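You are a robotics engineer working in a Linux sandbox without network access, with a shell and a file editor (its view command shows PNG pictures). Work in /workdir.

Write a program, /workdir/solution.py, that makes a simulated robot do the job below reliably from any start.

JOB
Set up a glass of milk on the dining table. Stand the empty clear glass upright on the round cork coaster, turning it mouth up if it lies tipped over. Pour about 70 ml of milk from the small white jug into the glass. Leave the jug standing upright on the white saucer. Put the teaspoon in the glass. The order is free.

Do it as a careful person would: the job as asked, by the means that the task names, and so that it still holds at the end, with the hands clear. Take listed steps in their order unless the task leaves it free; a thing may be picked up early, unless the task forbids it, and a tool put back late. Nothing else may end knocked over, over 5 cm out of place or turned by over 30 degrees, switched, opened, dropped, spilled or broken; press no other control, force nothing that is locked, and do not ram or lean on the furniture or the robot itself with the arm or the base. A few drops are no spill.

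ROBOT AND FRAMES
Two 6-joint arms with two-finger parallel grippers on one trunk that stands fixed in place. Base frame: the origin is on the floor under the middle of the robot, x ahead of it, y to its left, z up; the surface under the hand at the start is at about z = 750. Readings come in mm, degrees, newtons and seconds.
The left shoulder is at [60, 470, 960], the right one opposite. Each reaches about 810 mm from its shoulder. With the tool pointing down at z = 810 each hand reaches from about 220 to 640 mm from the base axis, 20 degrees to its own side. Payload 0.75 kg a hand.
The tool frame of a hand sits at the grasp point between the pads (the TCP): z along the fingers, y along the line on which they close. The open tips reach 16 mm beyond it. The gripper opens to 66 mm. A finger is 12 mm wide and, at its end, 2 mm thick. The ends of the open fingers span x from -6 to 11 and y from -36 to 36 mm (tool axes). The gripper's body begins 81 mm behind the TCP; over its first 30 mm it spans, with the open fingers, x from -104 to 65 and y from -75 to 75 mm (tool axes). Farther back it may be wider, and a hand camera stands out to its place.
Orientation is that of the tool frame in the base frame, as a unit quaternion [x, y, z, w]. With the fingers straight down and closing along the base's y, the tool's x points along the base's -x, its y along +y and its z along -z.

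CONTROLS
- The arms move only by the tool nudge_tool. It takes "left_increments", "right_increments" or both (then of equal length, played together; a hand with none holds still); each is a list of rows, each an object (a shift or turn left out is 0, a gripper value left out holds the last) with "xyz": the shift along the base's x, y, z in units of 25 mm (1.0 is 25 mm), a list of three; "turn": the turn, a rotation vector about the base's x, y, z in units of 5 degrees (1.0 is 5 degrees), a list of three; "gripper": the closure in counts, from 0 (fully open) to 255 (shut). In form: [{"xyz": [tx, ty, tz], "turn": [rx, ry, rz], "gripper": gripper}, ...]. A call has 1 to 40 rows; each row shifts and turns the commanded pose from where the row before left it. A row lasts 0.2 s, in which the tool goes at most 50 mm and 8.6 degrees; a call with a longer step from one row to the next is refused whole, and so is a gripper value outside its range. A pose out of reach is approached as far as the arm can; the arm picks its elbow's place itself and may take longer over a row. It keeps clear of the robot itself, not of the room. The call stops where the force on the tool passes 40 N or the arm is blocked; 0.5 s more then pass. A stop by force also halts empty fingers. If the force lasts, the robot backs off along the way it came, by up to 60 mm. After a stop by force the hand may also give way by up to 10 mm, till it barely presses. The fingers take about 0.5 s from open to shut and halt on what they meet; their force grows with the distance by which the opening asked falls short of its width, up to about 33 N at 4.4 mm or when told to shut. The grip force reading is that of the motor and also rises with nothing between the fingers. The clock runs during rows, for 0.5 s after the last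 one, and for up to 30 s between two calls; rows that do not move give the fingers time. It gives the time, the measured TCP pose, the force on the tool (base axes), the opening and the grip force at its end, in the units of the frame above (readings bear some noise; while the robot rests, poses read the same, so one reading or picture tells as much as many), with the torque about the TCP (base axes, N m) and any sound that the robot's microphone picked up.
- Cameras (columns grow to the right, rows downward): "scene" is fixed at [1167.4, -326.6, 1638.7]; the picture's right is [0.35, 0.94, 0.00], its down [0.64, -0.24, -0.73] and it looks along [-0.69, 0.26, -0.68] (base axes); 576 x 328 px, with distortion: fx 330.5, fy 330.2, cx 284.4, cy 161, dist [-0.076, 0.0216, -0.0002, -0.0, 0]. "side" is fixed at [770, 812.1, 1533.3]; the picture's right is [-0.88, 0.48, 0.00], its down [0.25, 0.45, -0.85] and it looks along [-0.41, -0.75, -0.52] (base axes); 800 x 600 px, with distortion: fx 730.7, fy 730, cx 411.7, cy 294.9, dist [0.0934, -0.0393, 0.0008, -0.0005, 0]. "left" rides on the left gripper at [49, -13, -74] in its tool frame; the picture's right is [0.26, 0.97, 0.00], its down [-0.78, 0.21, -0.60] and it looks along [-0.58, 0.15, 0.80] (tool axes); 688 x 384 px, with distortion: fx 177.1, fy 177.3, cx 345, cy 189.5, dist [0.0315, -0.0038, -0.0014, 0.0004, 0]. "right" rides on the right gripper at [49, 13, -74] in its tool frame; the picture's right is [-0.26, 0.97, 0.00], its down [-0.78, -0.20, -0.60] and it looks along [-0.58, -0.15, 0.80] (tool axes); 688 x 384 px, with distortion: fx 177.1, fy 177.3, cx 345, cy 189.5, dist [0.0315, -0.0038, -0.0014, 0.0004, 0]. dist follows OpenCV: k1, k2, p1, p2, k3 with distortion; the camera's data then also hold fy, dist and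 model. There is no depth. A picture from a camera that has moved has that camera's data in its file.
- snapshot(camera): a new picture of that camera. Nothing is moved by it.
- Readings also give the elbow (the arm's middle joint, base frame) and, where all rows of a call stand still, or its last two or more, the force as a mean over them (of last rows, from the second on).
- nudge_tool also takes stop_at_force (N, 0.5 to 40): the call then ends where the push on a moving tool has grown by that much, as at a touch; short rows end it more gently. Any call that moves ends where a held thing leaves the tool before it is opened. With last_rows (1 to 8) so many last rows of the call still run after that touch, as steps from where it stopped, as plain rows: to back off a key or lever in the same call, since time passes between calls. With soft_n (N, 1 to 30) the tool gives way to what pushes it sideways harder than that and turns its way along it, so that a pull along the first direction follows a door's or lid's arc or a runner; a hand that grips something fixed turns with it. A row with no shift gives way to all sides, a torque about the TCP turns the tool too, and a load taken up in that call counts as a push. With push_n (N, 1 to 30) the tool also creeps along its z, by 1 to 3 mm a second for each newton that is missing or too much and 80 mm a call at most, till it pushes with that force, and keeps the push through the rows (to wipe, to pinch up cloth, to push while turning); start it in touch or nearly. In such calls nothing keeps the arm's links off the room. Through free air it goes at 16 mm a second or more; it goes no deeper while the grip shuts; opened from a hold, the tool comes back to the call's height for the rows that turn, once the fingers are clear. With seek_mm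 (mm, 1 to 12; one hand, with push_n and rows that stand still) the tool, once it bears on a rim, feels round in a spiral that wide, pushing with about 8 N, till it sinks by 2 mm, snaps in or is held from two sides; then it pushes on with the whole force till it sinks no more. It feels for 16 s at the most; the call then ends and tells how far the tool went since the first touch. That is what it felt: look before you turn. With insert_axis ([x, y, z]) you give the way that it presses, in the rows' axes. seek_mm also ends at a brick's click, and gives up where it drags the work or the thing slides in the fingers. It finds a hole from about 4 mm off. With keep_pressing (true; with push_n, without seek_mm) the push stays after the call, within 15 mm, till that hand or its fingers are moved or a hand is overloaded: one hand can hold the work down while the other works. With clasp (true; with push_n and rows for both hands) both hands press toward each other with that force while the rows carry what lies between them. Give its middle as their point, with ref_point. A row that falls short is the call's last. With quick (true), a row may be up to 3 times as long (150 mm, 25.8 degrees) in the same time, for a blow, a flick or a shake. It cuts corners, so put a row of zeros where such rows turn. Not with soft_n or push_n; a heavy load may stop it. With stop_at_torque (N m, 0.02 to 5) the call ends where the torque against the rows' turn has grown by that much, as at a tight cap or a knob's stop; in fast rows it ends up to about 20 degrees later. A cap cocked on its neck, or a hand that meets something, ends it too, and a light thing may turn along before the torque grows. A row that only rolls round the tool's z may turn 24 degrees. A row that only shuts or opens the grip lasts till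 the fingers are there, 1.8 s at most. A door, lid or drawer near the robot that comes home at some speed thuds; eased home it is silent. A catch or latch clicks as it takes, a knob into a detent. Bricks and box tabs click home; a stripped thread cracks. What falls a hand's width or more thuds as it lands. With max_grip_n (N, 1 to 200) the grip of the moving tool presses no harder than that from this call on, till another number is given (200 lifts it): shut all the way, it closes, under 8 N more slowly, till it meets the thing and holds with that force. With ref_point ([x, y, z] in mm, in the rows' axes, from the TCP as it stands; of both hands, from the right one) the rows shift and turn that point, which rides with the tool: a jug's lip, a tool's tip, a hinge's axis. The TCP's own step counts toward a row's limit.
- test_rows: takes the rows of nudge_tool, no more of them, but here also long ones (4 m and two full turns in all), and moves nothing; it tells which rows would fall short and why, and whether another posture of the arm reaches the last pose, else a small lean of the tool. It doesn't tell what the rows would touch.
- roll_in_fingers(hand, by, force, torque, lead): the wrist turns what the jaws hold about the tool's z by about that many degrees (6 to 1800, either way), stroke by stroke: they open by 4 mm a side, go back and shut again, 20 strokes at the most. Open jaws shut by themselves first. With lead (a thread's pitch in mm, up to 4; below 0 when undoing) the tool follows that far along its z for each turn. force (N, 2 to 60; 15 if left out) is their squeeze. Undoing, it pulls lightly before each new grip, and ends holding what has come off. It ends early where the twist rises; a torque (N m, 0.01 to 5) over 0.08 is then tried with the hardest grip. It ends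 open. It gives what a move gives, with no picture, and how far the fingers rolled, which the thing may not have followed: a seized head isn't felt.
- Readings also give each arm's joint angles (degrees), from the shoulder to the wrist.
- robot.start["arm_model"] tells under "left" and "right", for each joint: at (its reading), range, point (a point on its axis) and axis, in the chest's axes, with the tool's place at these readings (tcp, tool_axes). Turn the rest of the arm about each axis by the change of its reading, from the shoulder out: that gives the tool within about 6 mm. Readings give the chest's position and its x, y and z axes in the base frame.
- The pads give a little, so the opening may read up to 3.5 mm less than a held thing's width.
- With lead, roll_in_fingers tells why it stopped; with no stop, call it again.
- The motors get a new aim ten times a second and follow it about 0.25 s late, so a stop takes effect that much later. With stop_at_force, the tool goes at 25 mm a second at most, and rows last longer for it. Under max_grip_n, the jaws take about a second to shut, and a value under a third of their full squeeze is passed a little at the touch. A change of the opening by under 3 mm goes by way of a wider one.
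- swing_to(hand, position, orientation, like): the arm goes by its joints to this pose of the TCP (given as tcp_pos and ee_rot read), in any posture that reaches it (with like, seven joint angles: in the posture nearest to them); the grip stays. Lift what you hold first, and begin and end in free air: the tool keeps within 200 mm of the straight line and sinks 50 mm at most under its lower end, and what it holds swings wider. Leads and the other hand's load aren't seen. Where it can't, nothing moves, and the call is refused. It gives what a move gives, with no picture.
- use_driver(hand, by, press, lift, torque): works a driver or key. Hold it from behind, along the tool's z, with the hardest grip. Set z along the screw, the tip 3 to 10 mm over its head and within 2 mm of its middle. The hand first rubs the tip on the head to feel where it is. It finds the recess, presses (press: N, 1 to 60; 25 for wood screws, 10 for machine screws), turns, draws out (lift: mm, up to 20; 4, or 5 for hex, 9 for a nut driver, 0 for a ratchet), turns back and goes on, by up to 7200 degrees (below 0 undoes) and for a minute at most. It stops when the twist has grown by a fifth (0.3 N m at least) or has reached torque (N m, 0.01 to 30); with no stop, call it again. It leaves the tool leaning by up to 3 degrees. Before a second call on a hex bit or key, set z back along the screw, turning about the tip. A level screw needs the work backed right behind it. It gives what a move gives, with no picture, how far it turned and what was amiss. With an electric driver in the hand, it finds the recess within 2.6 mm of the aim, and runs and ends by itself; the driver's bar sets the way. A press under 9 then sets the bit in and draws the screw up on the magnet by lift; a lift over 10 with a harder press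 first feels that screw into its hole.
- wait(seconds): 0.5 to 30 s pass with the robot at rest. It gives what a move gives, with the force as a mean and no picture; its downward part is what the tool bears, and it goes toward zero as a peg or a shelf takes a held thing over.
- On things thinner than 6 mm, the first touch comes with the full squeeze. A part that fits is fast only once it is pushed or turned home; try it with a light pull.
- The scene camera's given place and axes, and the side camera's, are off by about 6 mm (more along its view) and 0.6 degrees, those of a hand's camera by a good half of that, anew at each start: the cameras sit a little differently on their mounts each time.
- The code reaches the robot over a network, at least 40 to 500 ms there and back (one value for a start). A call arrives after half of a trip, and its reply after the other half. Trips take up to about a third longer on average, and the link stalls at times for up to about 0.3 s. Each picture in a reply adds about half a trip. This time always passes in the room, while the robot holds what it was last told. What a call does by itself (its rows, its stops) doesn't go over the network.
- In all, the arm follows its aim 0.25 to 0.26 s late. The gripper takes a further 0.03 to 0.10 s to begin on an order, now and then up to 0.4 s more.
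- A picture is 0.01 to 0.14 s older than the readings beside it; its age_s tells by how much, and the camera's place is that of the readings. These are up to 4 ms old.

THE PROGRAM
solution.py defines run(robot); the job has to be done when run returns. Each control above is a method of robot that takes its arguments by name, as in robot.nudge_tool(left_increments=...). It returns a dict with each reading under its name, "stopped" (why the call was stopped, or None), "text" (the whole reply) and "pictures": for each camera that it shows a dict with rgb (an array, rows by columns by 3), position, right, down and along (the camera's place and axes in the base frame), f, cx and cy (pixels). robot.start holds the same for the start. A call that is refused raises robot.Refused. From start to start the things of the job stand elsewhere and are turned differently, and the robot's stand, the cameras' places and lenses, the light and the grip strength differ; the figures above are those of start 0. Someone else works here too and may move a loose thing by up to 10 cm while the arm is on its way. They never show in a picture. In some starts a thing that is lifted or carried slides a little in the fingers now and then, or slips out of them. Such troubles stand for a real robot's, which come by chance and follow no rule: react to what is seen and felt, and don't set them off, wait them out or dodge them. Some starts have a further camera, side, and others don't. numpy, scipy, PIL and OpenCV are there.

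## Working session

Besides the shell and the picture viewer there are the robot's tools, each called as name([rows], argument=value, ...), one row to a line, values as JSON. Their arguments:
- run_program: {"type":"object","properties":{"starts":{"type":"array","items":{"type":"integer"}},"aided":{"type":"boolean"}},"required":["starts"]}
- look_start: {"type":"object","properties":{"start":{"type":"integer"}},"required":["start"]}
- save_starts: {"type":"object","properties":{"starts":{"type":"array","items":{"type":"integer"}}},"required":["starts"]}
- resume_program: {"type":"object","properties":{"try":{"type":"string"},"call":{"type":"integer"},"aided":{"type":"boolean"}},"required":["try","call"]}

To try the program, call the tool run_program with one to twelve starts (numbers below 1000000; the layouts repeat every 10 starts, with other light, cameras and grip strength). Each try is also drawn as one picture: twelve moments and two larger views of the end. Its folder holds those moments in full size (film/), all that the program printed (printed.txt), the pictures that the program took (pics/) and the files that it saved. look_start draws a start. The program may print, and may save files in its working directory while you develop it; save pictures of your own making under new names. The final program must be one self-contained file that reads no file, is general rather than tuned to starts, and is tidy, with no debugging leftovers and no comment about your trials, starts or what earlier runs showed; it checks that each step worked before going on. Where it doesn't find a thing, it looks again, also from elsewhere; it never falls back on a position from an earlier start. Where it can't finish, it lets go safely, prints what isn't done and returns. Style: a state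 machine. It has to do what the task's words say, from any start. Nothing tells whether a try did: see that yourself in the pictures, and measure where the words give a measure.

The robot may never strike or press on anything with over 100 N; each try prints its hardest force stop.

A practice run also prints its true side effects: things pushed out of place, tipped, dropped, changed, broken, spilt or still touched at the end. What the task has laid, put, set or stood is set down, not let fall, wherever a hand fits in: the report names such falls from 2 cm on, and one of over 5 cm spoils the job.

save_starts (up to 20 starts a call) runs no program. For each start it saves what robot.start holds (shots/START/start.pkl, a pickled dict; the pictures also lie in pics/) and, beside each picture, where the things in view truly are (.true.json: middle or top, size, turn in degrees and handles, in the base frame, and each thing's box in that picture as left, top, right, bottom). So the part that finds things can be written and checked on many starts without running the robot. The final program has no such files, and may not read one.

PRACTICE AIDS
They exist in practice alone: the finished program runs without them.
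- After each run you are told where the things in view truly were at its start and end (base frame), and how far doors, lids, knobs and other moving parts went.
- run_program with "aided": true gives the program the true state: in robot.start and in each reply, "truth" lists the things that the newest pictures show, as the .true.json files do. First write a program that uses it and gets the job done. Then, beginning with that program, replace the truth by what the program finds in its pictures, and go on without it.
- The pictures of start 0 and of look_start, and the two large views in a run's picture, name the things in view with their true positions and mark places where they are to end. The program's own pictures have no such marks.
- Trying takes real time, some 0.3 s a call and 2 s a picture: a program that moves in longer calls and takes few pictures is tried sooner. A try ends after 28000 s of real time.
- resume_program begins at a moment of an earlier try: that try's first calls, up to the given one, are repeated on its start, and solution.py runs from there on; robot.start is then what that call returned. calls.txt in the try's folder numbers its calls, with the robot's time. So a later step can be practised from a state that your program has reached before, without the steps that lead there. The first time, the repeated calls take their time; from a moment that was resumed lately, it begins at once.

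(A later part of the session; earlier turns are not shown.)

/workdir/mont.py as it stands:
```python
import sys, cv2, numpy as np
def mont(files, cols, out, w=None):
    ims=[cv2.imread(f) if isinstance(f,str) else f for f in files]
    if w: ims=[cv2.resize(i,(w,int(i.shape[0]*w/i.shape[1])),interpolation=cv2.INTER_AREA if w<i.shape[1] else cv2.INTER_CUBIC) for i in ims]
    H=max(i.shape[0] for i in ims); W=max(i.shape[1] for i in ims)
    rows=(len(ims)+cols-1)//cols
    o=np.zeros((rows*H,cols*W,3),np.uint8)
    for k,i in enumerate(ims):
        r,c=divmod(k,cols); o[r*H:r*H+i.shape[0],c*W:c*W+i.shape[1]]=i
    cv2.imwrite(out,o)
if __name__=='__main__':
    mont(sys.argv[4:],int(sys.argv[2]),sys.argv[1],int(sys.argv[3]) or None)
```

View /workdir/viz/a.png

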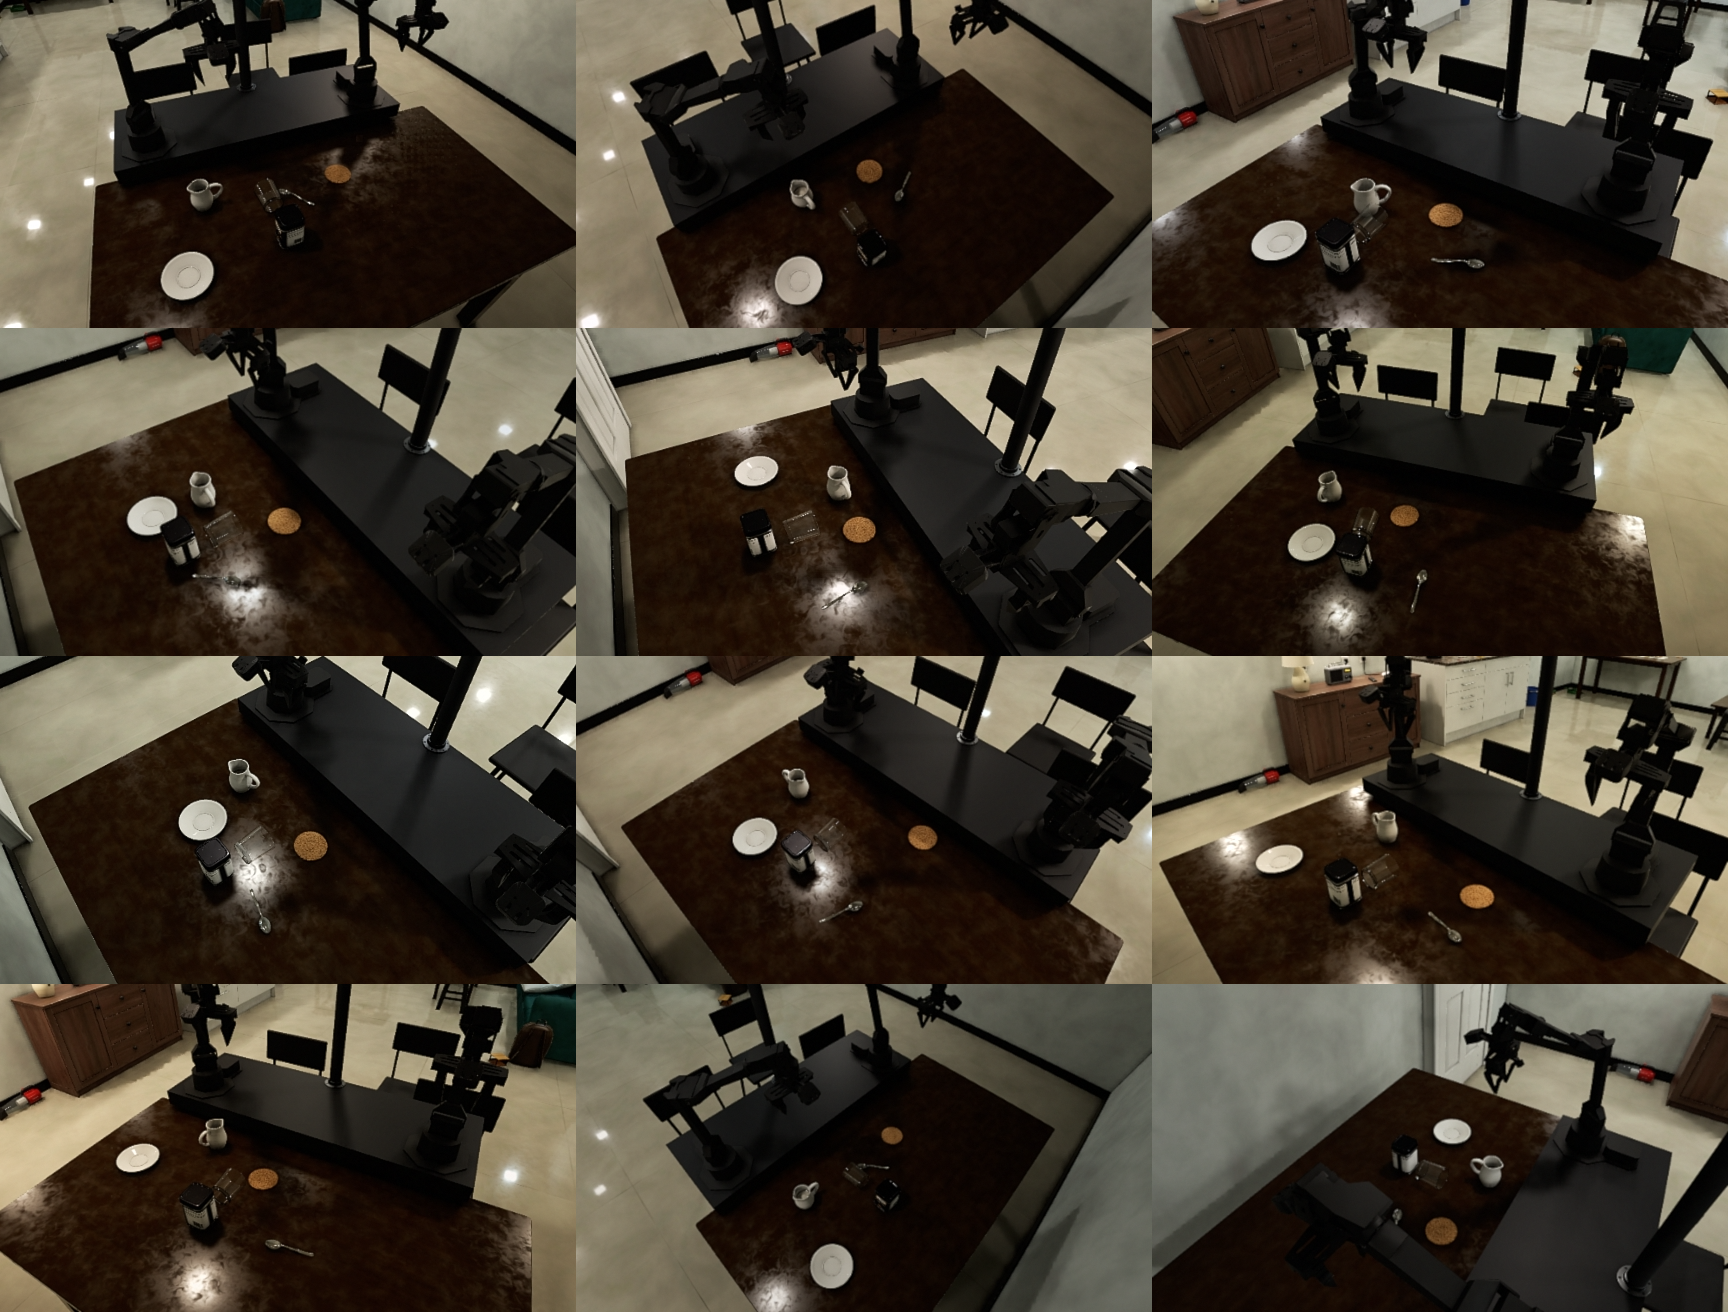

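View /workdir/viz/b.png

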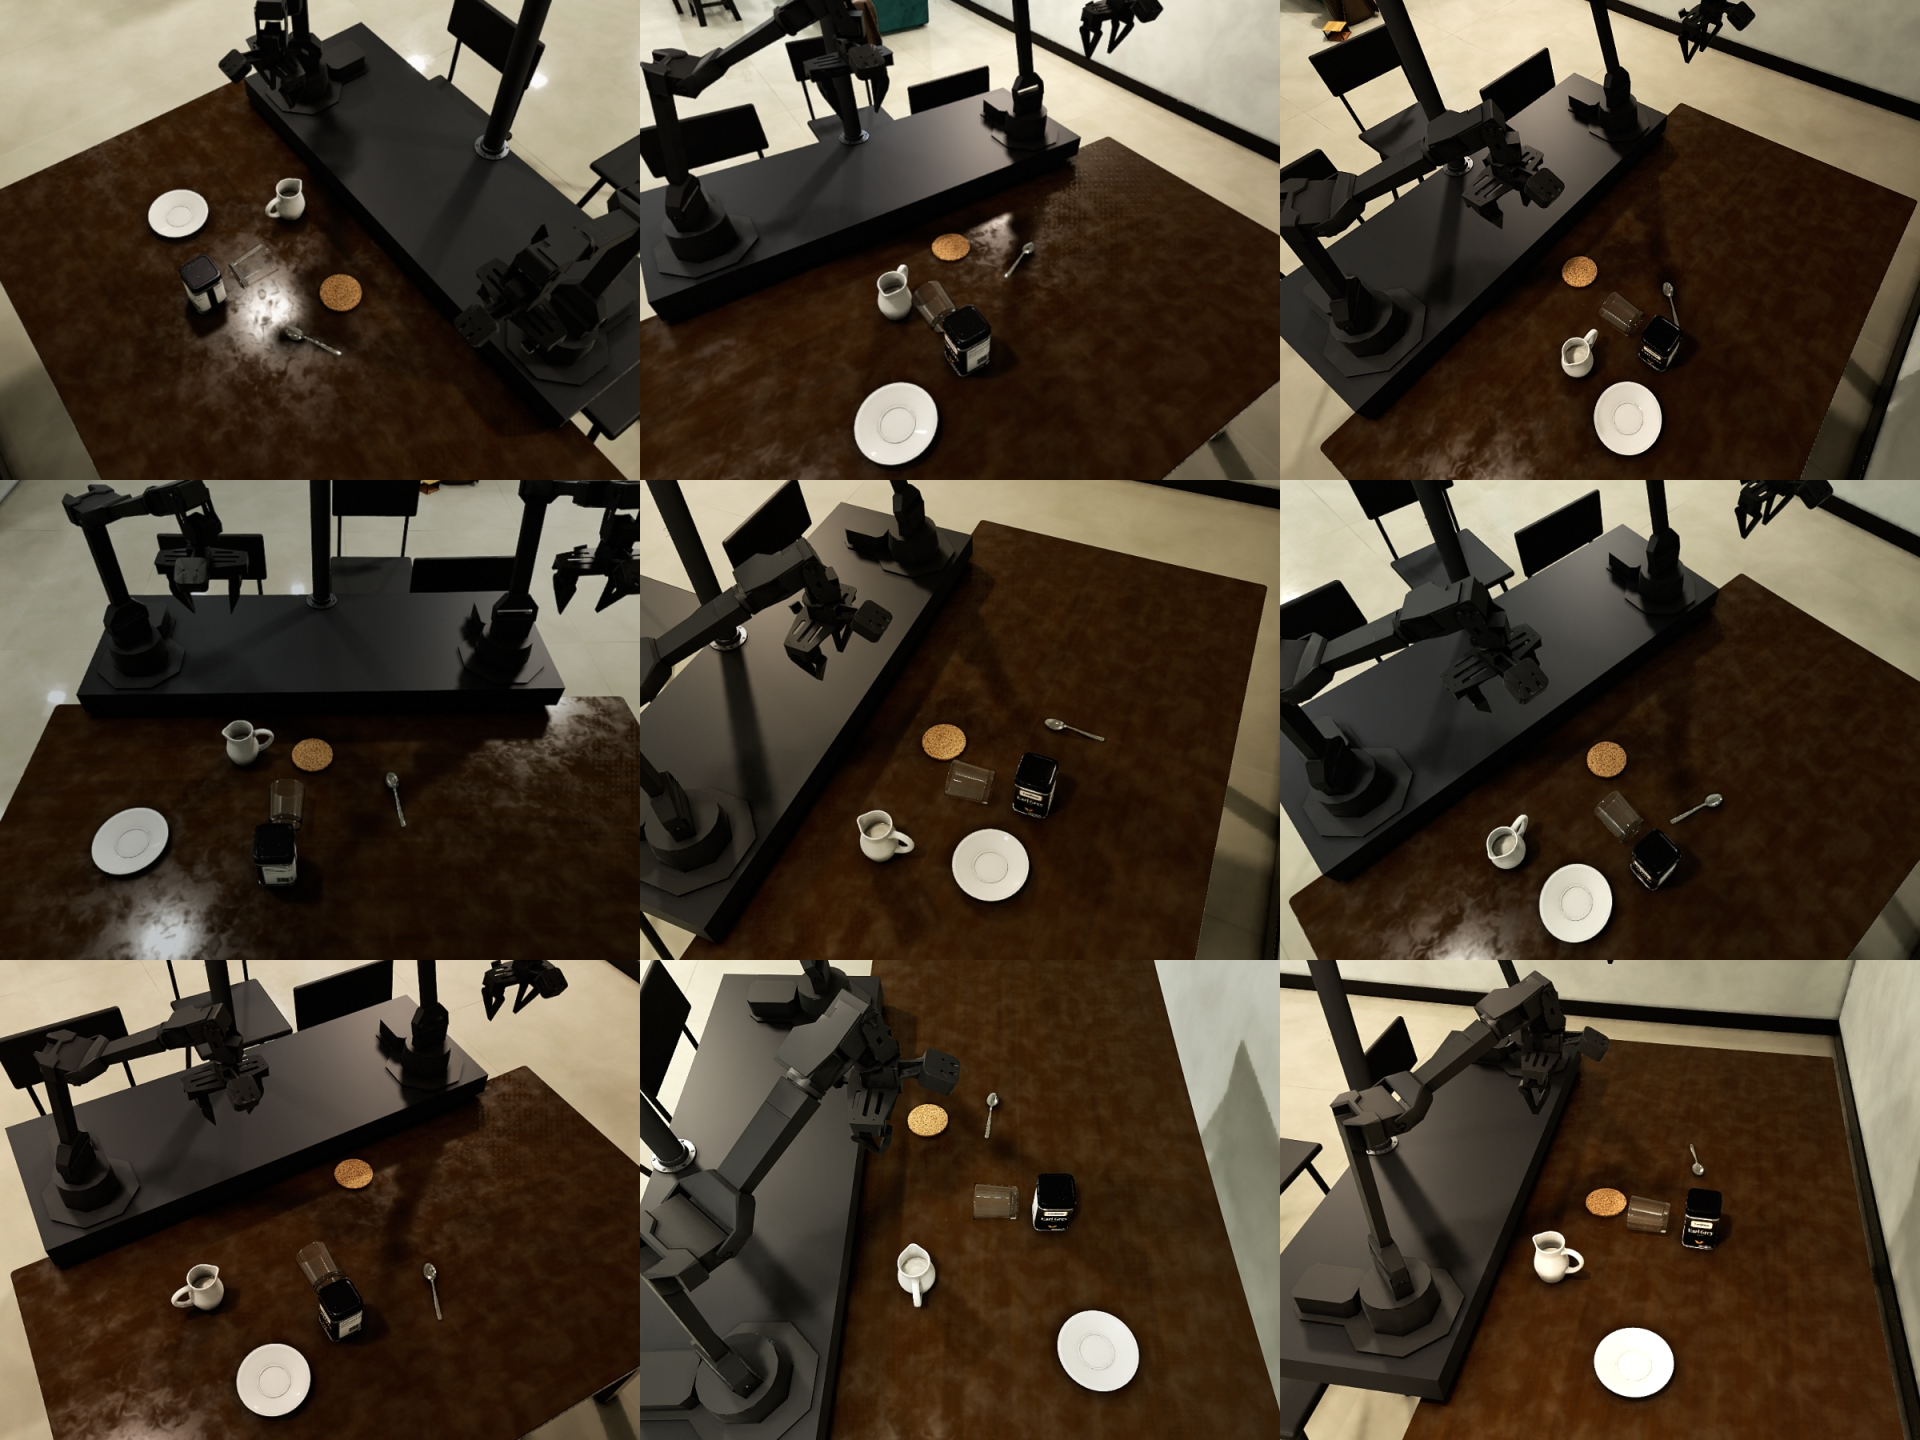

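View /workdir/viz/c.png

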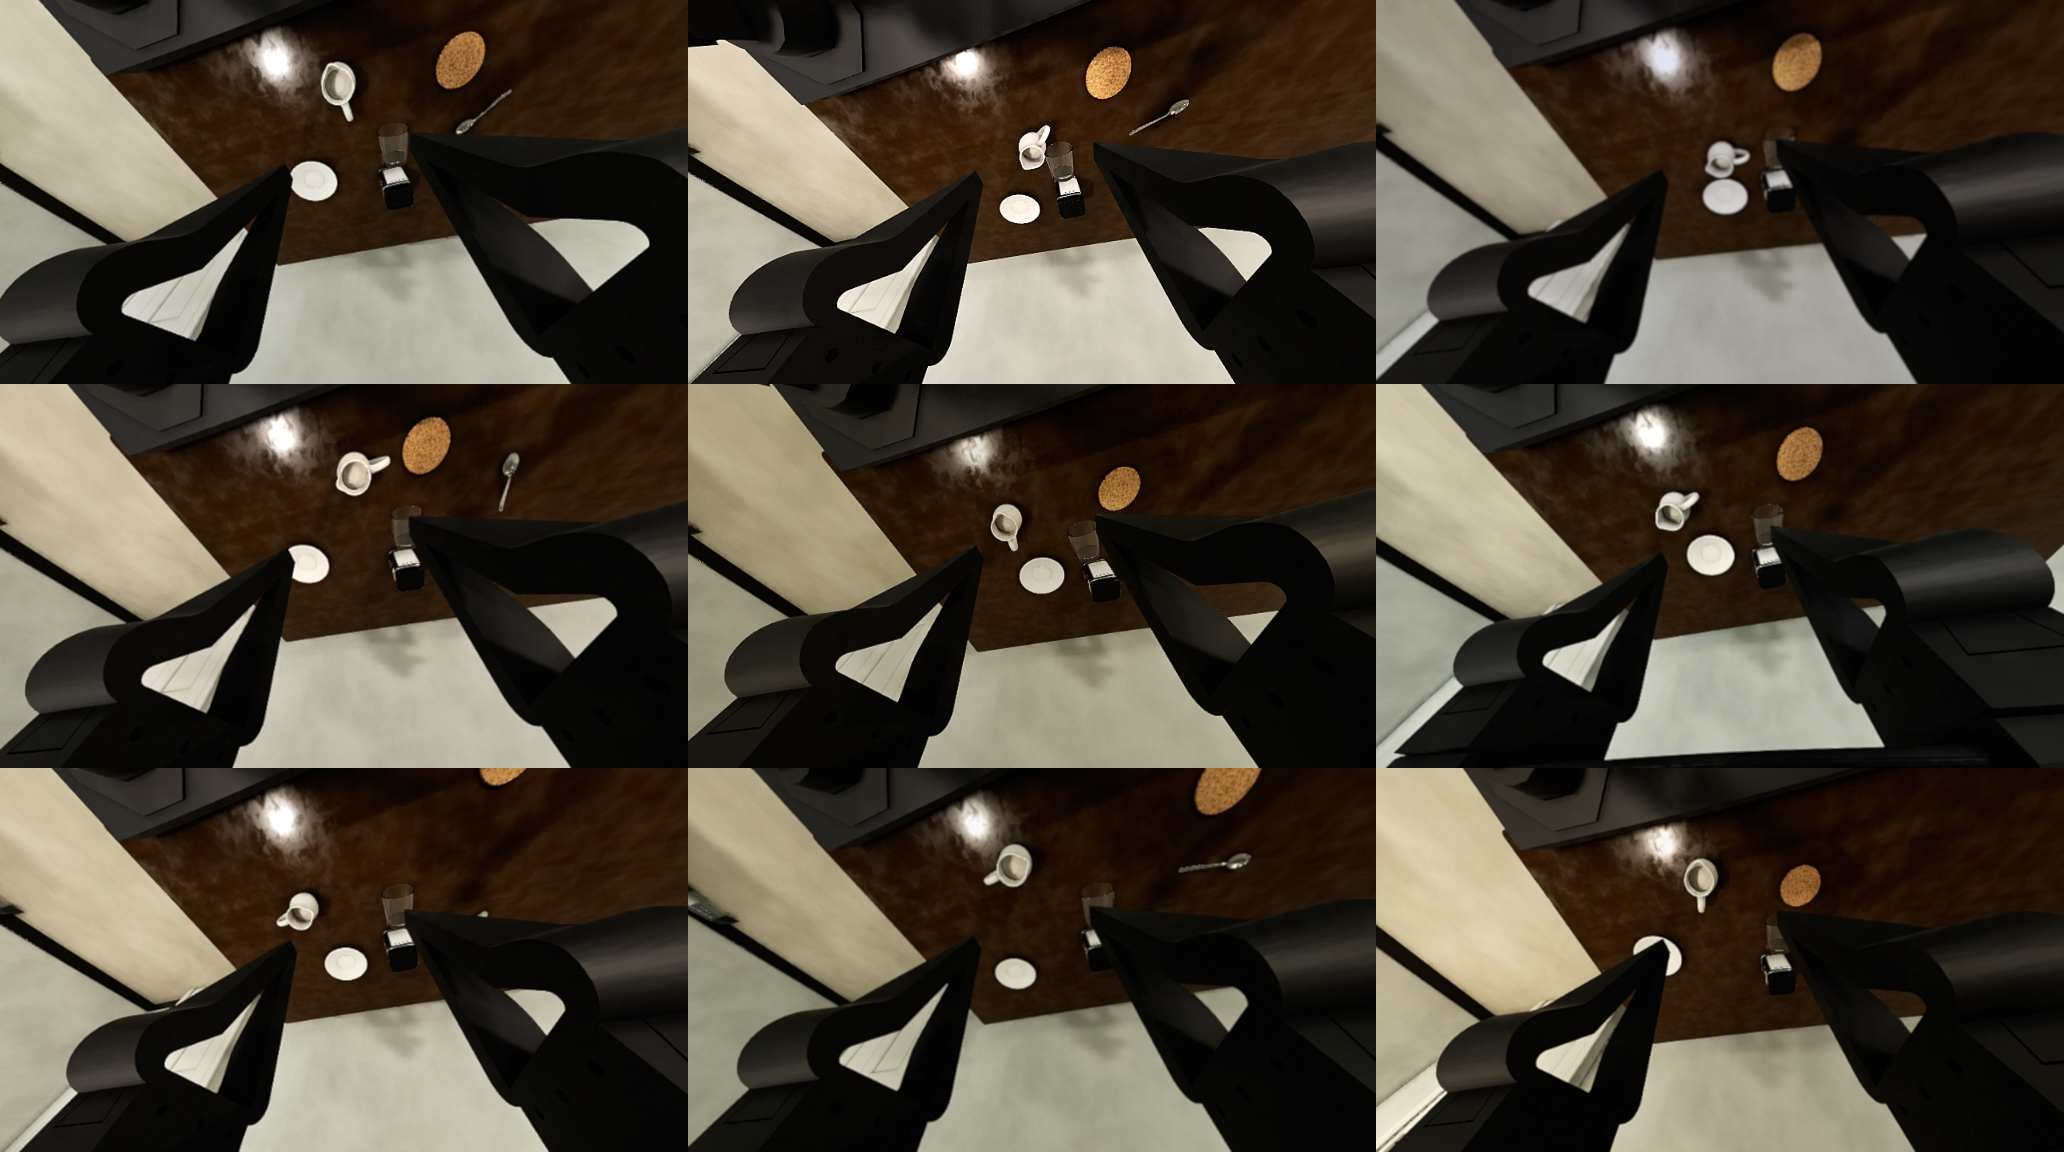

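```bash
cd /workdir; mkdir -p dev; cat > dev/lib0.py <<'E'
import numpy as np, cv2, pickle, time, json
from scipy.spatial.transform import Rotation as Rot
D=np.radians
def Rz(a): c,s=np.cos(D(a)),np.sin(D(a)); return np.array([[c,-s,0],[s,c,0],[0,0,1.]])
def Ry(a): c,s=np.cos(D(a)),np.sin(D(a)); return np.array([[c,0,s],[0,1,0],[-s,0,c]])
def Rx(a): c,s=np.cos(D(a)),np.sin(D(a)); return np.array([[1,0,0],[0,c,-s],[0,s,c]])
def unit(v): v=np.asarray(v,float); return v/np.linalg.norm(v)
SH={'left':np.array([60,470,960.]),'right':np.array([60,-470,960.])}
SG={'left':-1,'right':1}
def fk(h,q):
    s=SG[h]; B=Rz(s*q[0]); e=SH[h]+B@Ry(q[1])@np.array([60,0,300.])
    F=B@Ry(q[1]+q[3]); w=e+F@np.array([0,0,300.]); R=F@Rz(s*q[4])@Ry(q[5])@Rz(s*q[6])
    return w+200*R[:,2],R
def tool(yaw,lean,roll=0):
    """z leans from straight down by lean toward heading yaw"""
    return Rz(yaw)@Ry(180-lean)@Rz(roll)
class Bot:
    def __init__(s,robot):
        s.r=robot; s.last=robot.start; s.log=[]
        s.cmd={h:s.pose(h) for h in SH}
    def pose(s,h,rep=None):
        rep=rep or s.last
        return np.array(rep[h+'_tcp_pos'],float),Rot.from_quat(rep[h+'_ee_rot']).as_matrix()
    def take(s,rep,tag=''):
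        if 'left_tcp_pos' in rep: s.last=rep
        s.log.append((tag,rep,{h:(s.cmd[h][0].copy(),s.cmd[h][1].copy()) for h in SH})); return rep
    def move(s,h,p,R=None,grip=None,step=25,ang=6,hold=0,tag='',**kw):
        p0,R0=s.cmd[h]; p=np.array(p,float); R=R0 if R is None else R
        rv=Rot.from_matrix(R@R0.T).as_rotvec(degrees=True); d=p-p0
        n=int(max(1,np.ceil(np.linalg.norm(d)/step),np.ceil(np.linalg.norm(rv)/ang)))
        rows=[{'xyz':(d/n/25).tolist(),'turn':(rv/n/5).tolist()} for i in range(n)]+[{'xyz':[0,0,0]} for i in range(hold)]
        if grip is not None:
            for r in rows: r['gripper']=int(grip)
        s.cmd[h]=(p,R)
        for i in range(0,len(rows),40):
            rep=s.take(s.r.nudge_tool(**{h+'_increments':rows[i:i+40]},**kw),tag)
            if rep['stopped']: print('STOPPED',rep['stopped']); break
        pm,Rm=s.pose(h)
        print(tag,h,'t',rep['time_s'],'cmd',p.round(1),'err',(pm-p).round(1),Rot.from_matrix(Rm@R.T).as_rotvec(degrees=True).round(1),'F',rep[h+'_wrist_force'],'T',rep[h+'_ft_torque'],'w',rep[h+'_gripper_width'],rep[h+'_grasp_force'],'q',rep[h+'_joint angles'],list(rep.get('pictures',{})))
        return rep
    def snap(s,c,tag=''):
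        return s.take(s.r.snapshot(camera=c),tag)
    def save(s):
        pickle.dump([('start',s.r.start,None)]+s.log,open('log.pkl','wb'))
E
cat > dev/e1.py <<'E'
def run(robot):
    import os,sys
    print(os.getcwd(), os.listdir('.'), os.path.exists('/workdir/dev'), os.cpu_count())
    b=Bot(robot)
    t={x['name']:x for x in robot.start['truth']} if isinstance(robot.start['truth'],list) else robot.start['truth']
    print(robot.start['truth'])
    j=np.array([319,-188,800.])
    r=b.move('right',[330,-200,1000],tool(0,0)); print(r['text']); print([k for k in r])
    r=b.snap('right'); print(r['text']); print([k for k in r])
    b.move('right',[330,-200,1000],tool(0,0))
    b.move('right',[330,-200,1000],tool(0,0),hold=3)
    b.move('right',[330,-200,900],tool(0,0)); b.snap('right')
    b.move('right',[330,-200,900],tool(0,0),grip=255); b.snap('right')
    b.move('right',[330,-200,900],tool(0,0),grip=128); b.snap('right')
    b.move('right',[330,-200,900],tool(0,0),grip=0)
    b.move('right',[319,-260,900],tool(90,20)); b.snap('right')
    b.move('right',[319,-255,830],tool(90,50)); b.snap('right'); b.snap('side'); b.snap('scene')
    b.move('right',[319,-260,950],tool(90,20));
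    b.move('right',[420,-80,900],tool(0,10)); b.snap('right')
    b.move('right',[390,-70,850],tool(0,35)); b.snap('right')
    print(robot.test_rows(right_increments=[{'xyz':[20,0,0]}]))
    print(robot.wait(seconds=0.5)['text'])
    b.save()
E
cat dev/lib0.py dev/e1.py > solution.py
python3 - <<'E'
import sys; sys.path.insert(0,'/workdir/dev')
from lib0 import *
s=pickle.load(open('/workdir/shots/0/start.pkl','rb'))
for h in SH:
    p,R=fk(h,s[h+'_joint angles']); print(p,s[h+'_tcp_pos'],Rot.from_matrix(R).as_quat(),s[h+'_ee_rot'])
E
```

```text
[ 300.72729135  470.42014881 1171.60566201] [300.2, 470.5, 1171.6] [ 8.72659199e-04  9.99993527e-01 -9.13849360e-06 -3.49063945e-03] [0.0, 1.0, 0.0, -0.003]
[ 291.13151852 -202.71958628 1173.90319863] [291.0, -202.9, 1174.0] [-5.22579923e-04  9.99980886e-01 -5.14355817e-03 -3.39086219e-03] [0.0, 1.0, -0.004, -0.003]
```

run_program(starts=[1], aided=true)

```text
start 1: the program ran to its end; ended at 30 s after 24 calls; force stops 0; side effects: none; picture: runs/002_start1/film.png
truly, at the start (base frame, mm): tumbler middle [479.0, -86.0, 788.0], turned 82.0 degrees; coaster top [339.0, 80.0, 756.0], turned 164.0 degrees; milk jug middle [319.0, -188.0, 800.0], turned 7.0 degrees; saucer top [542.0, -344.0, 756.0], turned -27.0 degrees; teaspoon middle [466.0, 147.0, 757.0], turned -60.0 degrees; lid middle [600.0, -100.0, 857.0], turned 0.0 degrees
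truly, at the end (base frame, mm): tumbler middle [479.0, -86.0, 788.0], turned 82.0 degrees; coaster top [339.0, 80.0, 756.0], turned 164.0 degrees; milk jug middle [319.0, -188.0, 800.0], turned 7.0 degrees; saucer top [542.0, -344.0, 756.0], turned -27.0 degrees; teaspoon middle [466.0, 147.0, 757.0], turned -60.0 degrees; coaster middle [339.0, 80.0, 753.0], turned 164.0 degrees; lid middle [600.0, -100.0, 857.0], turned 0.0 degrees; tea tin middle [600.0, -100.0, 806.0], turned 0.0 degrees; saucer middle [542.0, -344.0, 760.0], turned -27.0 degrees
1] F [6.9, 12.6, -3.7] T [-0.28, 0.09, -0.23] w 66.1 0.2 q [61.4, 31.5, 0.0, 95.3, -44.3, 45.4, 90.8] []
{'stopped': None, 'text': 'right hand would fall short: row 1 (row 1: joint 2 at its end (1 is at the shoulder); short by 251.0 mm and 0.0 degrees; no clear posture reaches the last pose from here)', 'right hand would fall short': 'row 1 (row 1: joint 2 at its end (1 is at the shoulder); short by 251.0 mm and 0.0 degrees; no clear posture reaches the last pose from here)', 'truth': [{'name': 'tumbler', 'centre': [479.0, -86.0, 788.0], 'size': [80.0, 78.0, 92.0], 'yaw': 82.0, 'tilt': 87, 'foot_top_z': [734.0, 841.0]}, {'name': 'coaster', 'top': [339.0, 80.0, 756.0], 'size': [80.0, 80.0], 'yaw': 164.0}, {'name': 'milk jug', 'centre': [319.0, -188.0, 800.0], 'size': [115.0, 75.0, 100.0], 'yaw': 7.0, 'tilt': 0, 'foot_top_z': [750.0, 850.0], 'handles': [[372.0, -181.0, 814.0]]}, {'name': 'saucer', 'top': [542.0, -344.0, 756.0], 'size': [70.0, 70.0], 'yaw': -27.0}, {'name': 'teaspoon', 'centre': [466.0, 147.0, 757.0], 'size': [140.0, 29.0, 14.0], 'yaw': -60.0, 'tilt': 0, 'foot_top_z': [750.0, 764.0], 'handles': [[456.0, 164.0, 757.0]]}, {'name': 'coaster', 'centre': [339.0, 80.0, 753.0], 'size': [100.0, 100.0, 6.0], 'yaw':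 164.0, 'tilt': 0, 'foot_top_z': [750.0, 756.0]}, {'name': 'lid', 'centre': [600.0, -100.0, 857.0], 'size': [82.0, 82.0, 18.0], 'yaw': 0.0, 'tilt': 0, 'foot_top_z': [848.0, 866.0]}, {'name': 'tea tin', 'centre': [600.0, -100.0, 806.0], 'size': [74.0, 74.0, 113.0], 'yaw': 0.0, 'tilt': 0, 'foot_top_z': [750.0, 863.0]}, {'name': 'saucer', 'centre': [542.0, -344.0, 760.0], 'size': [150.0, 148.0, 20.0], 'yaw': -27.0, 'tilt': 0, 'foot_top_z': [750.0, 770.0]}], 'pictures': {}}
time_s: 30.3
left_tcp_pos: [299.9, 470.1, 1171.7]
left_ee_rot: [-0.002, 1.0, 0.002, -0.004]
left_wrist_force: [0.7, -0.1, 1.2]
left_mean force: [0.47, 0.37, 0.45]
left_ft_torque: [-0.03, 0.01, -0.04]
left_gripper_width: 65.9
left_grasp_force: 0.0
left_joint angles: [0.2, -18.4, 0.0, 87.3, -0.2, 111.6, 0.2]
left_elbow: [20.8, 469.6, 1263.4]
right_tcp_pos: [385.5, -78.5, 840.2]
right_ee_rot: [-0.004, 0.956, -0.007, 0.295]
right_wrist_force: [7.1, 11.4, -4.2]
right_mean force: [6.66, 11.47, -3.19]
right_ft_torque: [-0.2, 0.07, -0.22]
right_gripper_width: 66.1
right_grasp_force: 0.1
right_joint angles: [61.5, 31.4, 0.0, 95.4, -44.6, 45.3, 91.0]
right_elbow: [159.0, -286.9, 1187.1]
chest position: [-0.0, -0.0, 960.2]
chest axes: [[1.0, 0.0, 0.0], [0.0, 1.0, 0.0], [0.0, 0.0, 1.0]]
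```

```bash
cd /workdir; ls -R runs/002_start1 | head -70; cut -c1-330 runs/002_start1/printed.txt | head -60; cat runs/002_start1/calls.txt
```

```text
runs/002_start1:
calls.txt
film
film.png
log.pkl
pics
printed.txt
solution.py

runs/002_start1/film:
00_0s.png
01_5s.png
02_5s.png
03_11s.png
04_11s.png
05_17s.png
06_17s.png
07_20s.png
08_20s.png
09_26s.png
10_26s.png
11_30s.png

runs/002_start1/pics:
000_left.json
000_left.png
000_right.json
000_right.png
000_scene.json
000_scene.png
000_side.json
000_side.png
002_right.json
002_right.png
007_right.json
007_right.png
009_right.json
009_right.png
012_right.json
012_right.png
016_right.json
016_right.png
018_right.json
018_right.png
019_side.json
019_side.png
020_scene.json
020_scene.png
024_right.json
024_right.png
026_right.json
026_right.png
/workdir/runs/002_start1 ['.link', 'solution.py', 'printed.txt', 'pics'] True 2
[{'name': 'tumbler', 'centre': [479.0, -86.0, 788.0], 'size': [80.0, 78.0, 92.0], 'yaw': 82.0, 'tilt': 87, 'foot_top_z': [734.0, 841.0]}, {'name': 'coaster', 'top': [339.0, 80.0, 756.0], 'size': [80.0, 80.0], 'yaw': 164.0}, {'name': 'milk jug', 'centre': [319.0, -188.0, 800.0], 'size': [115.0, 75.0, 100.0], 'yaw': 7.0, 'tilt': 0
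 right t 2.3 cmd [ 330. -200. 1000.] err [-1.3 -3.3  0.4] [-0.2  0.5  0.1] F [6.9, 7.9, 4.2] T [-0.3, 0.17, -0.03] w 66.1 0.0 q [44.7, 5.0, 0.0, 95.3, 0.2, 80.2, 44.5] []
time_s: 2.3
left_tcp_pos: [300.3, 470.4, 1172.0]
left_ee_rot: [-0.002, 1.0, 0.002, -0.004]
left_wrist_force: [1.3, 1.5, 2.3]
left_ft_torque: [-0.13, 0.0, -0.04]
left_gripper_width: 65.9
left_grasp_force: 0.0
left_joint angles: [0.0, -18.4, 0.0, 87.2, -0.2, 111.6, 0.2]
left_elbow: [20.8, 469.6, 1263.4]
right_tcp_pos: [328.7, -203.3, 1000.4]
right_ee_rot: [-0.001, 1.0, -0.002, -0.004]
right_wrist_force: [6.9, 7.9, 4.2]
right_ft_torque: [-0.3, 0.17, -0.03]
right_gripper_width: 66.1
right_grasp_force: 0.0
right_joint angles: [44.7, 5.0, 0.0, 95.3, 0.2, 80.2, 44.5]
right_elbow: [121.8, -412.0, 1256.1]
right joints allow a turn about the tool's z of: [130.0, -220.0]
chest position: [-0.0, -0.0, 960.2]
chest axes: [[1.0, 0.0, 0.0], [0.0, 1.0, 0.0], [0.0, 0.0, 1.0]]
['stopped', 'text', 'time_s', 'left_tcp_pos', 'left_ee_rot', 'left_wrist_force', 'left_ft_torque', 'left_gripper_width', 'left_grasp_force', 'left_joint angles', 'left_elbow', 'right_tcp_pos', 'right_ee_rot', 'right_wrist_force', 'right_ft_torque', 'right_gripper_width', 'right_grasp_force', 'right_joint angles', 'right_elbow', 
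taken
['stopped', 'text', 'taken', 'truth', 'pictures']
 right t 3.7 cmd [ 330. -200. 1000.] err [-1.6 -3.1 -0.5] [-0.2  0.5  0.1] F [6.4, 6.8, 3.9] T [-0.37, 0.17, -0.01] w 66.1 0.0 q [44.7, 4.9, 0.0, 95.5, 0.2, 80.0, 44.5] []
 right t 5.3 cmd [ 330. -200. 1000.] err [-1.7 -3.3 -0.7] [-0.2  0.5  0.1] F [5.2, 6.3, 3.9] T [-0.3, 0.13, -0.01] w 66.1 0.1 q [44.7, 4.9, 0.0, 95.6, 0.2, 80.0, 44.5] []
 right t 6.9 cmd [ 330. -200.  900.] err [-3.1 -5.6  5.9] [ 0.6 -0.5  0. ] F [1.0, 1.0, 6.4] T [-0.26, 0.16, 0.04] w 66.1 0.0 q [44.7, 9.5, 0.0, 108.5, 0.2, 61.4, 44.5] []
 right t 8.7 cmd [ 330. -200.  900.] err [-3.7 -5.7  4.2] [ 0.7 -0.5  0. ] F [1.5, 1.3, 5.6] T [-0.36, 0.26, 0.04] w 0.1 21.9 q [44.7, 9.6, 0.0, 108.7, 0.2, 61.0, 44.5] []
 right t 11.1 cmd [ 330. -200.  900.] err [-4.  -5.6  4. ] [ 0.7 -0.3 -0.1] F [-2.4, -1.1, -0.4] T [-0.02, -0.15, 0.05] w 32.9 0.2 q [44.7, 9.6, 0.0, 108.8, 0.3, 61.0, 44.5] []
 right t 12.8 cmd [ 330. -200.  900.] err [-4.  -5.5  4. ] [ 0.7 -0.3 -0.1] F [-4.3, -1.4, -0.9] T [0.04, -0.17, 0.02] w 66.1 0.1 q [44.6, 9.6, 0.0, 108.7, 0.4, 61.0, 44.5] []
 right t 16.8 cmd [ 319. -260.  900.] err [-2.9 -3.7 -4. ] [-0.4  2.   0.1] F [10.8, 8.2, -4.6] T [0.0, -0.4, -0.09] w 66.1 0.1 q [27.9, -0.9, 0.0, 127.0, 24.5, 48.9, -77.4] []
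 right t 19.1 cmd [ 319. -255.  830.] err [-2.3 -2.8  7.6] [-0.1 -0.   1. ] F [2.8, 2.1, 4.9] T [-0.35, -0.15, -0.12] w 66.1 0.0 q [12.9, 14.6, 0.0, 139.1, 79.1, 49.7, -145.4] []
 right t 22.1 cmd [ 319. -260.  950.] err [-3.4 -5.6 -6.7] [-0.2  2.7  0.1] F [1.5, -0.4, -9.4] T [0.18, -0.26, -0.13] w 66.1 0.0 q [27.3, -5.8, 0.0, 122.2, 22.2, 58.5, -73.2] []
 right t 26.1 cmd [420. -80. 900.] err [-4.4 -8.2  2. ] [ 0.3 -0.2  0.3] F [-11.5, -15.0, -1.8] T [0.33, -0.1, 0.06] w 66.1 0.1 q [49.9, 32.0, 0.0, 74.2, -8.2, 67.1, 52.4] []
 right t 28.3 cmd [390. -70. 850.] err [-4.  -8.7 -9.9] [-0.9  0.9  0.1] F [6.9, 12.6, -3.7] T [-0.28, 0.09, -0.23] w 66.1 0.2 q [61.4, 31.5, 0.0, 95.3, -44.3, 45.4, 90.8] []
{'stopped': None, 'text': 'right hand would fall short: row 1 (row 1: joint 2 at its end (1 is at the shoulder); short by 251.0 mm and 0.0 degrees; no clear posture reaches the last pose from here)', 'right hand would fall short': 'row 1 (row 1: joint 2 at its end (1 is at the shoulder); short by 251.0 mm and 0.0 degrees; no cle
time_s: 30.3
left_tcp_pos: [299.9, 470.1, 1171.7]
left_ee_rot: [-0.002, 1.0, 0.002, -0.004]
left_wrist_force: [0.7, -0.1, 1.2]
left_mean force: [0.47, 0.37, 0.45]
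left_ft_torque: [-0.03, 0.01, -0.04]
left_gripper_width: 65.9
left_grasp_force: 0.0
left_joint angles: [0.2, -18.4, 0.0, 87.3, -0.2, 111.6, 0.2]
left_elbow: [20.8, 469.6, 1263.4]
right_tcp_pos: [385.5, -78.5, 840.2]
right_ee_rot: [-0.004, 0.956, -0.007, 0.295]
right_wrist_force: [7.1, 11.4, -4.2]
right_mean force: [6.66, 11.47, -3.19]
right_ft_torque: [-0.2, 0.07, -0.22]
right_gripper_width: 66.1
right_grasp_force: 0.1
right_joint angles: [61.5, 31.4, 0.0, 95.4, -44.6, 45.3, 91.0]
right_elbow: [159.0, -286.9, 1187.1]
chest position: [-0.0, -0.0, 960.2]
chest axes: [[1.0, 0.0, 0.0], [0.0, 1.0, 0.0], [0.0, 0.0, 1.0]]
1 2.3 s nudge_tool
2 2.6 s snapshot
3 3.7 s nudge_tool
4 5.3 s nudge_tool
5 6.9 s nudge_tool
6 7.2 s snapshot
7 8.7 s nudge_tool
8 9.0 s snapshot
9 11.1 s nudge_tool
10 11.4 s snapshot
11 12.8 s nudge_tool
12 16.8 s nudge_tool
13 17.1 s snapshot
14 19.1 s nudge_tool
15 19.4 s snapshot
16 19.8 s snapshot
17 20.2 s snapshot
18 22.1 s nudge_tool
19 26.1 s nudge_tool
20 26.4 s snapshot
21 28.3 s nudge_tool
22 28.6 s snapshot
23 29.0 s test_rows
24 30.3 s wait
```

```bash
cd /workdir; P=runs/002_start1/pics; python3 mont.py viz/a.png 2 860 $P/007_right.png $P/009_right.png $P/016_right.png $P/018_right.png $P/024_right.png $P/026_right.png; cat $P/018_right.json
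```

```text
{"position": [306.2, -345.9, 849.0], "right": [-0.9685, 0.1506, 0.1983], "down": [0.2066, 0.0415, 0.9775], "along": [0.139, 0.9877, -0.0713], "f": 177.1, "cx": 345.0, "cy": 189.5, "fy": 177.3, "dist": [0.0315, -0.0038, -0.0014, 0.0004, 0], "model": "radial", "age_s": 0.087}
```

View /workdir/viz/a.png

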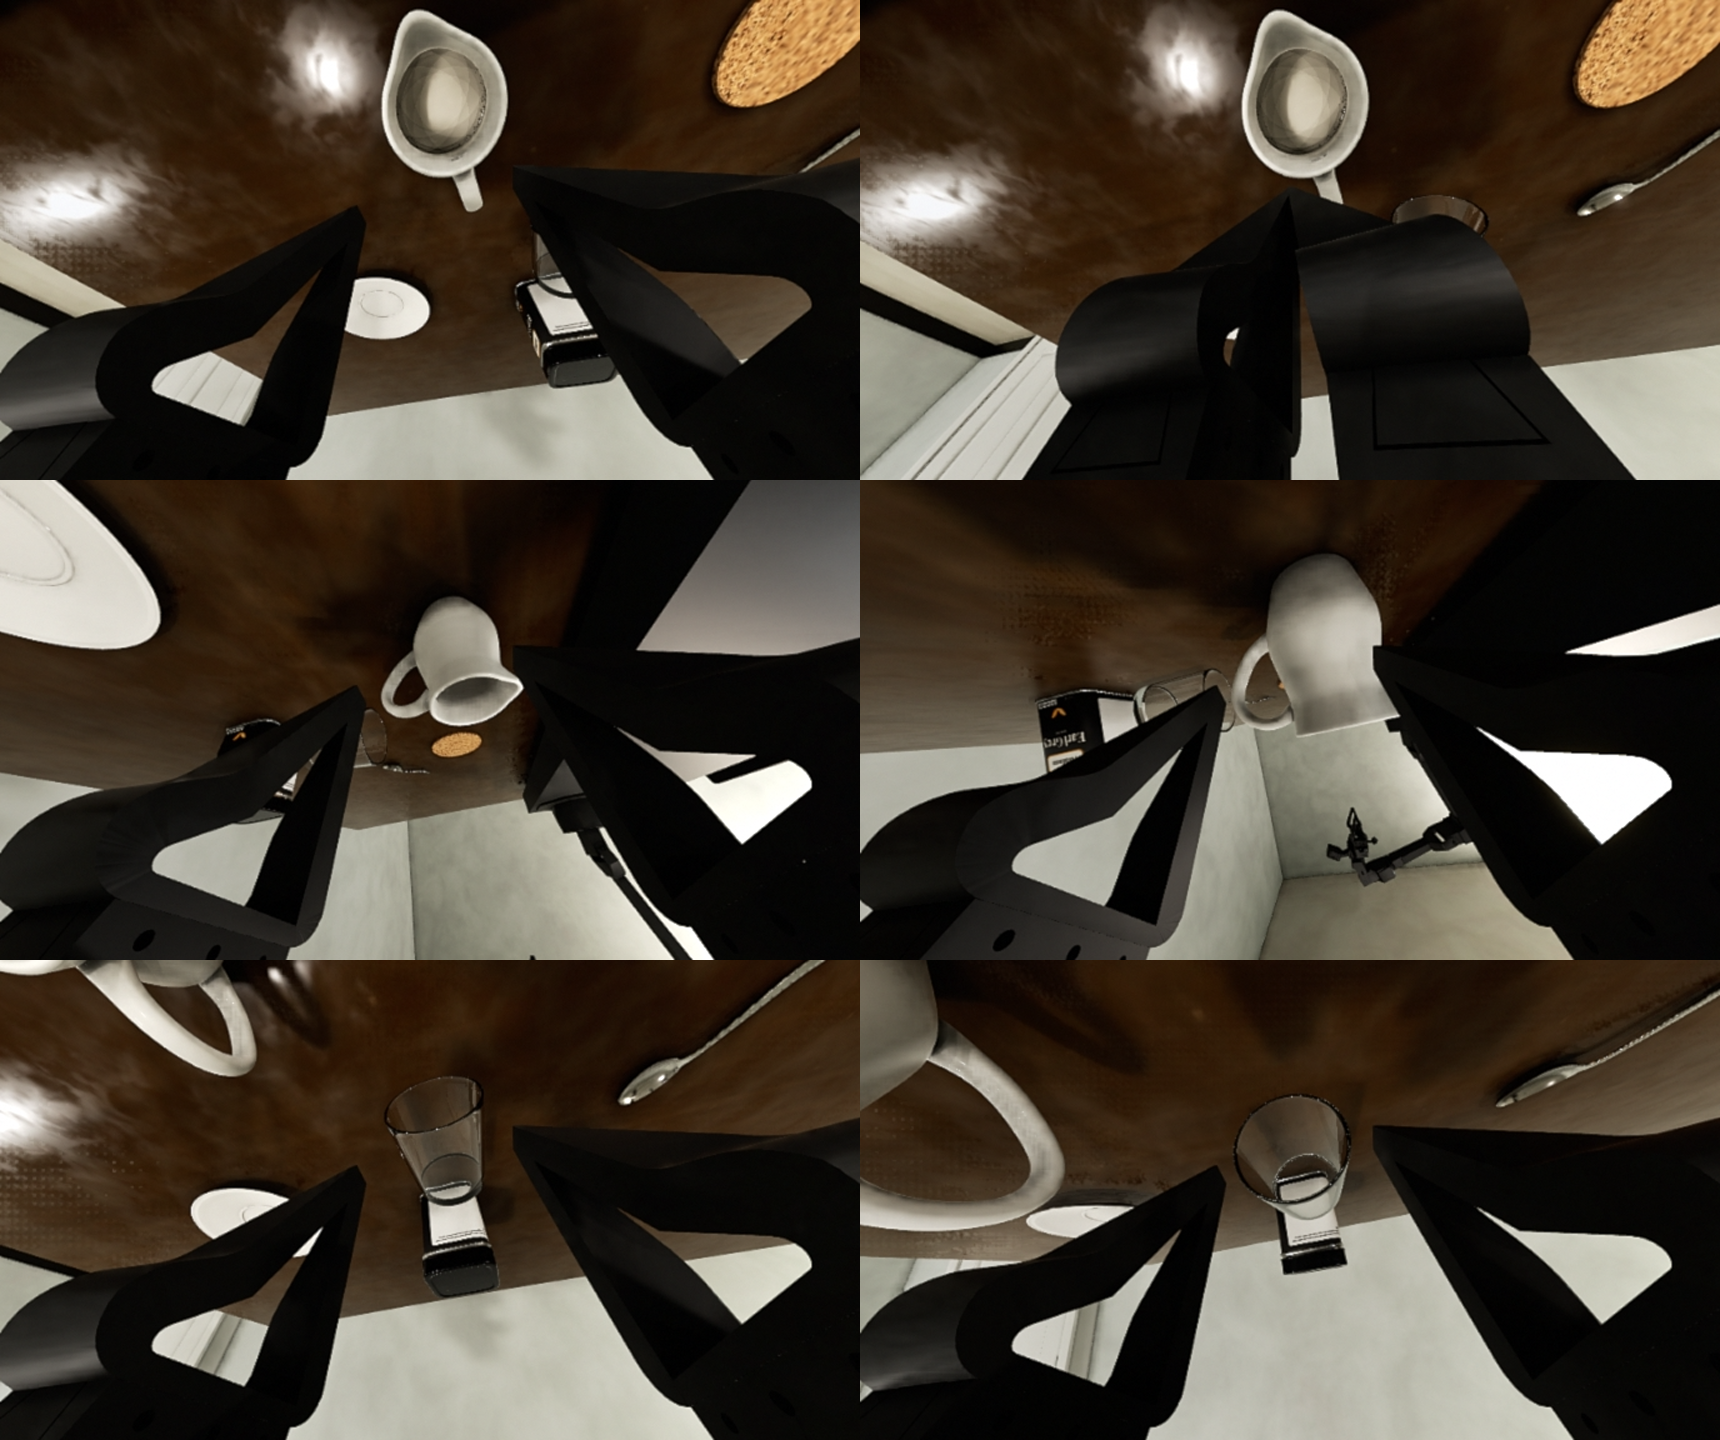

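View /workdir/runs/002_start1/film.png

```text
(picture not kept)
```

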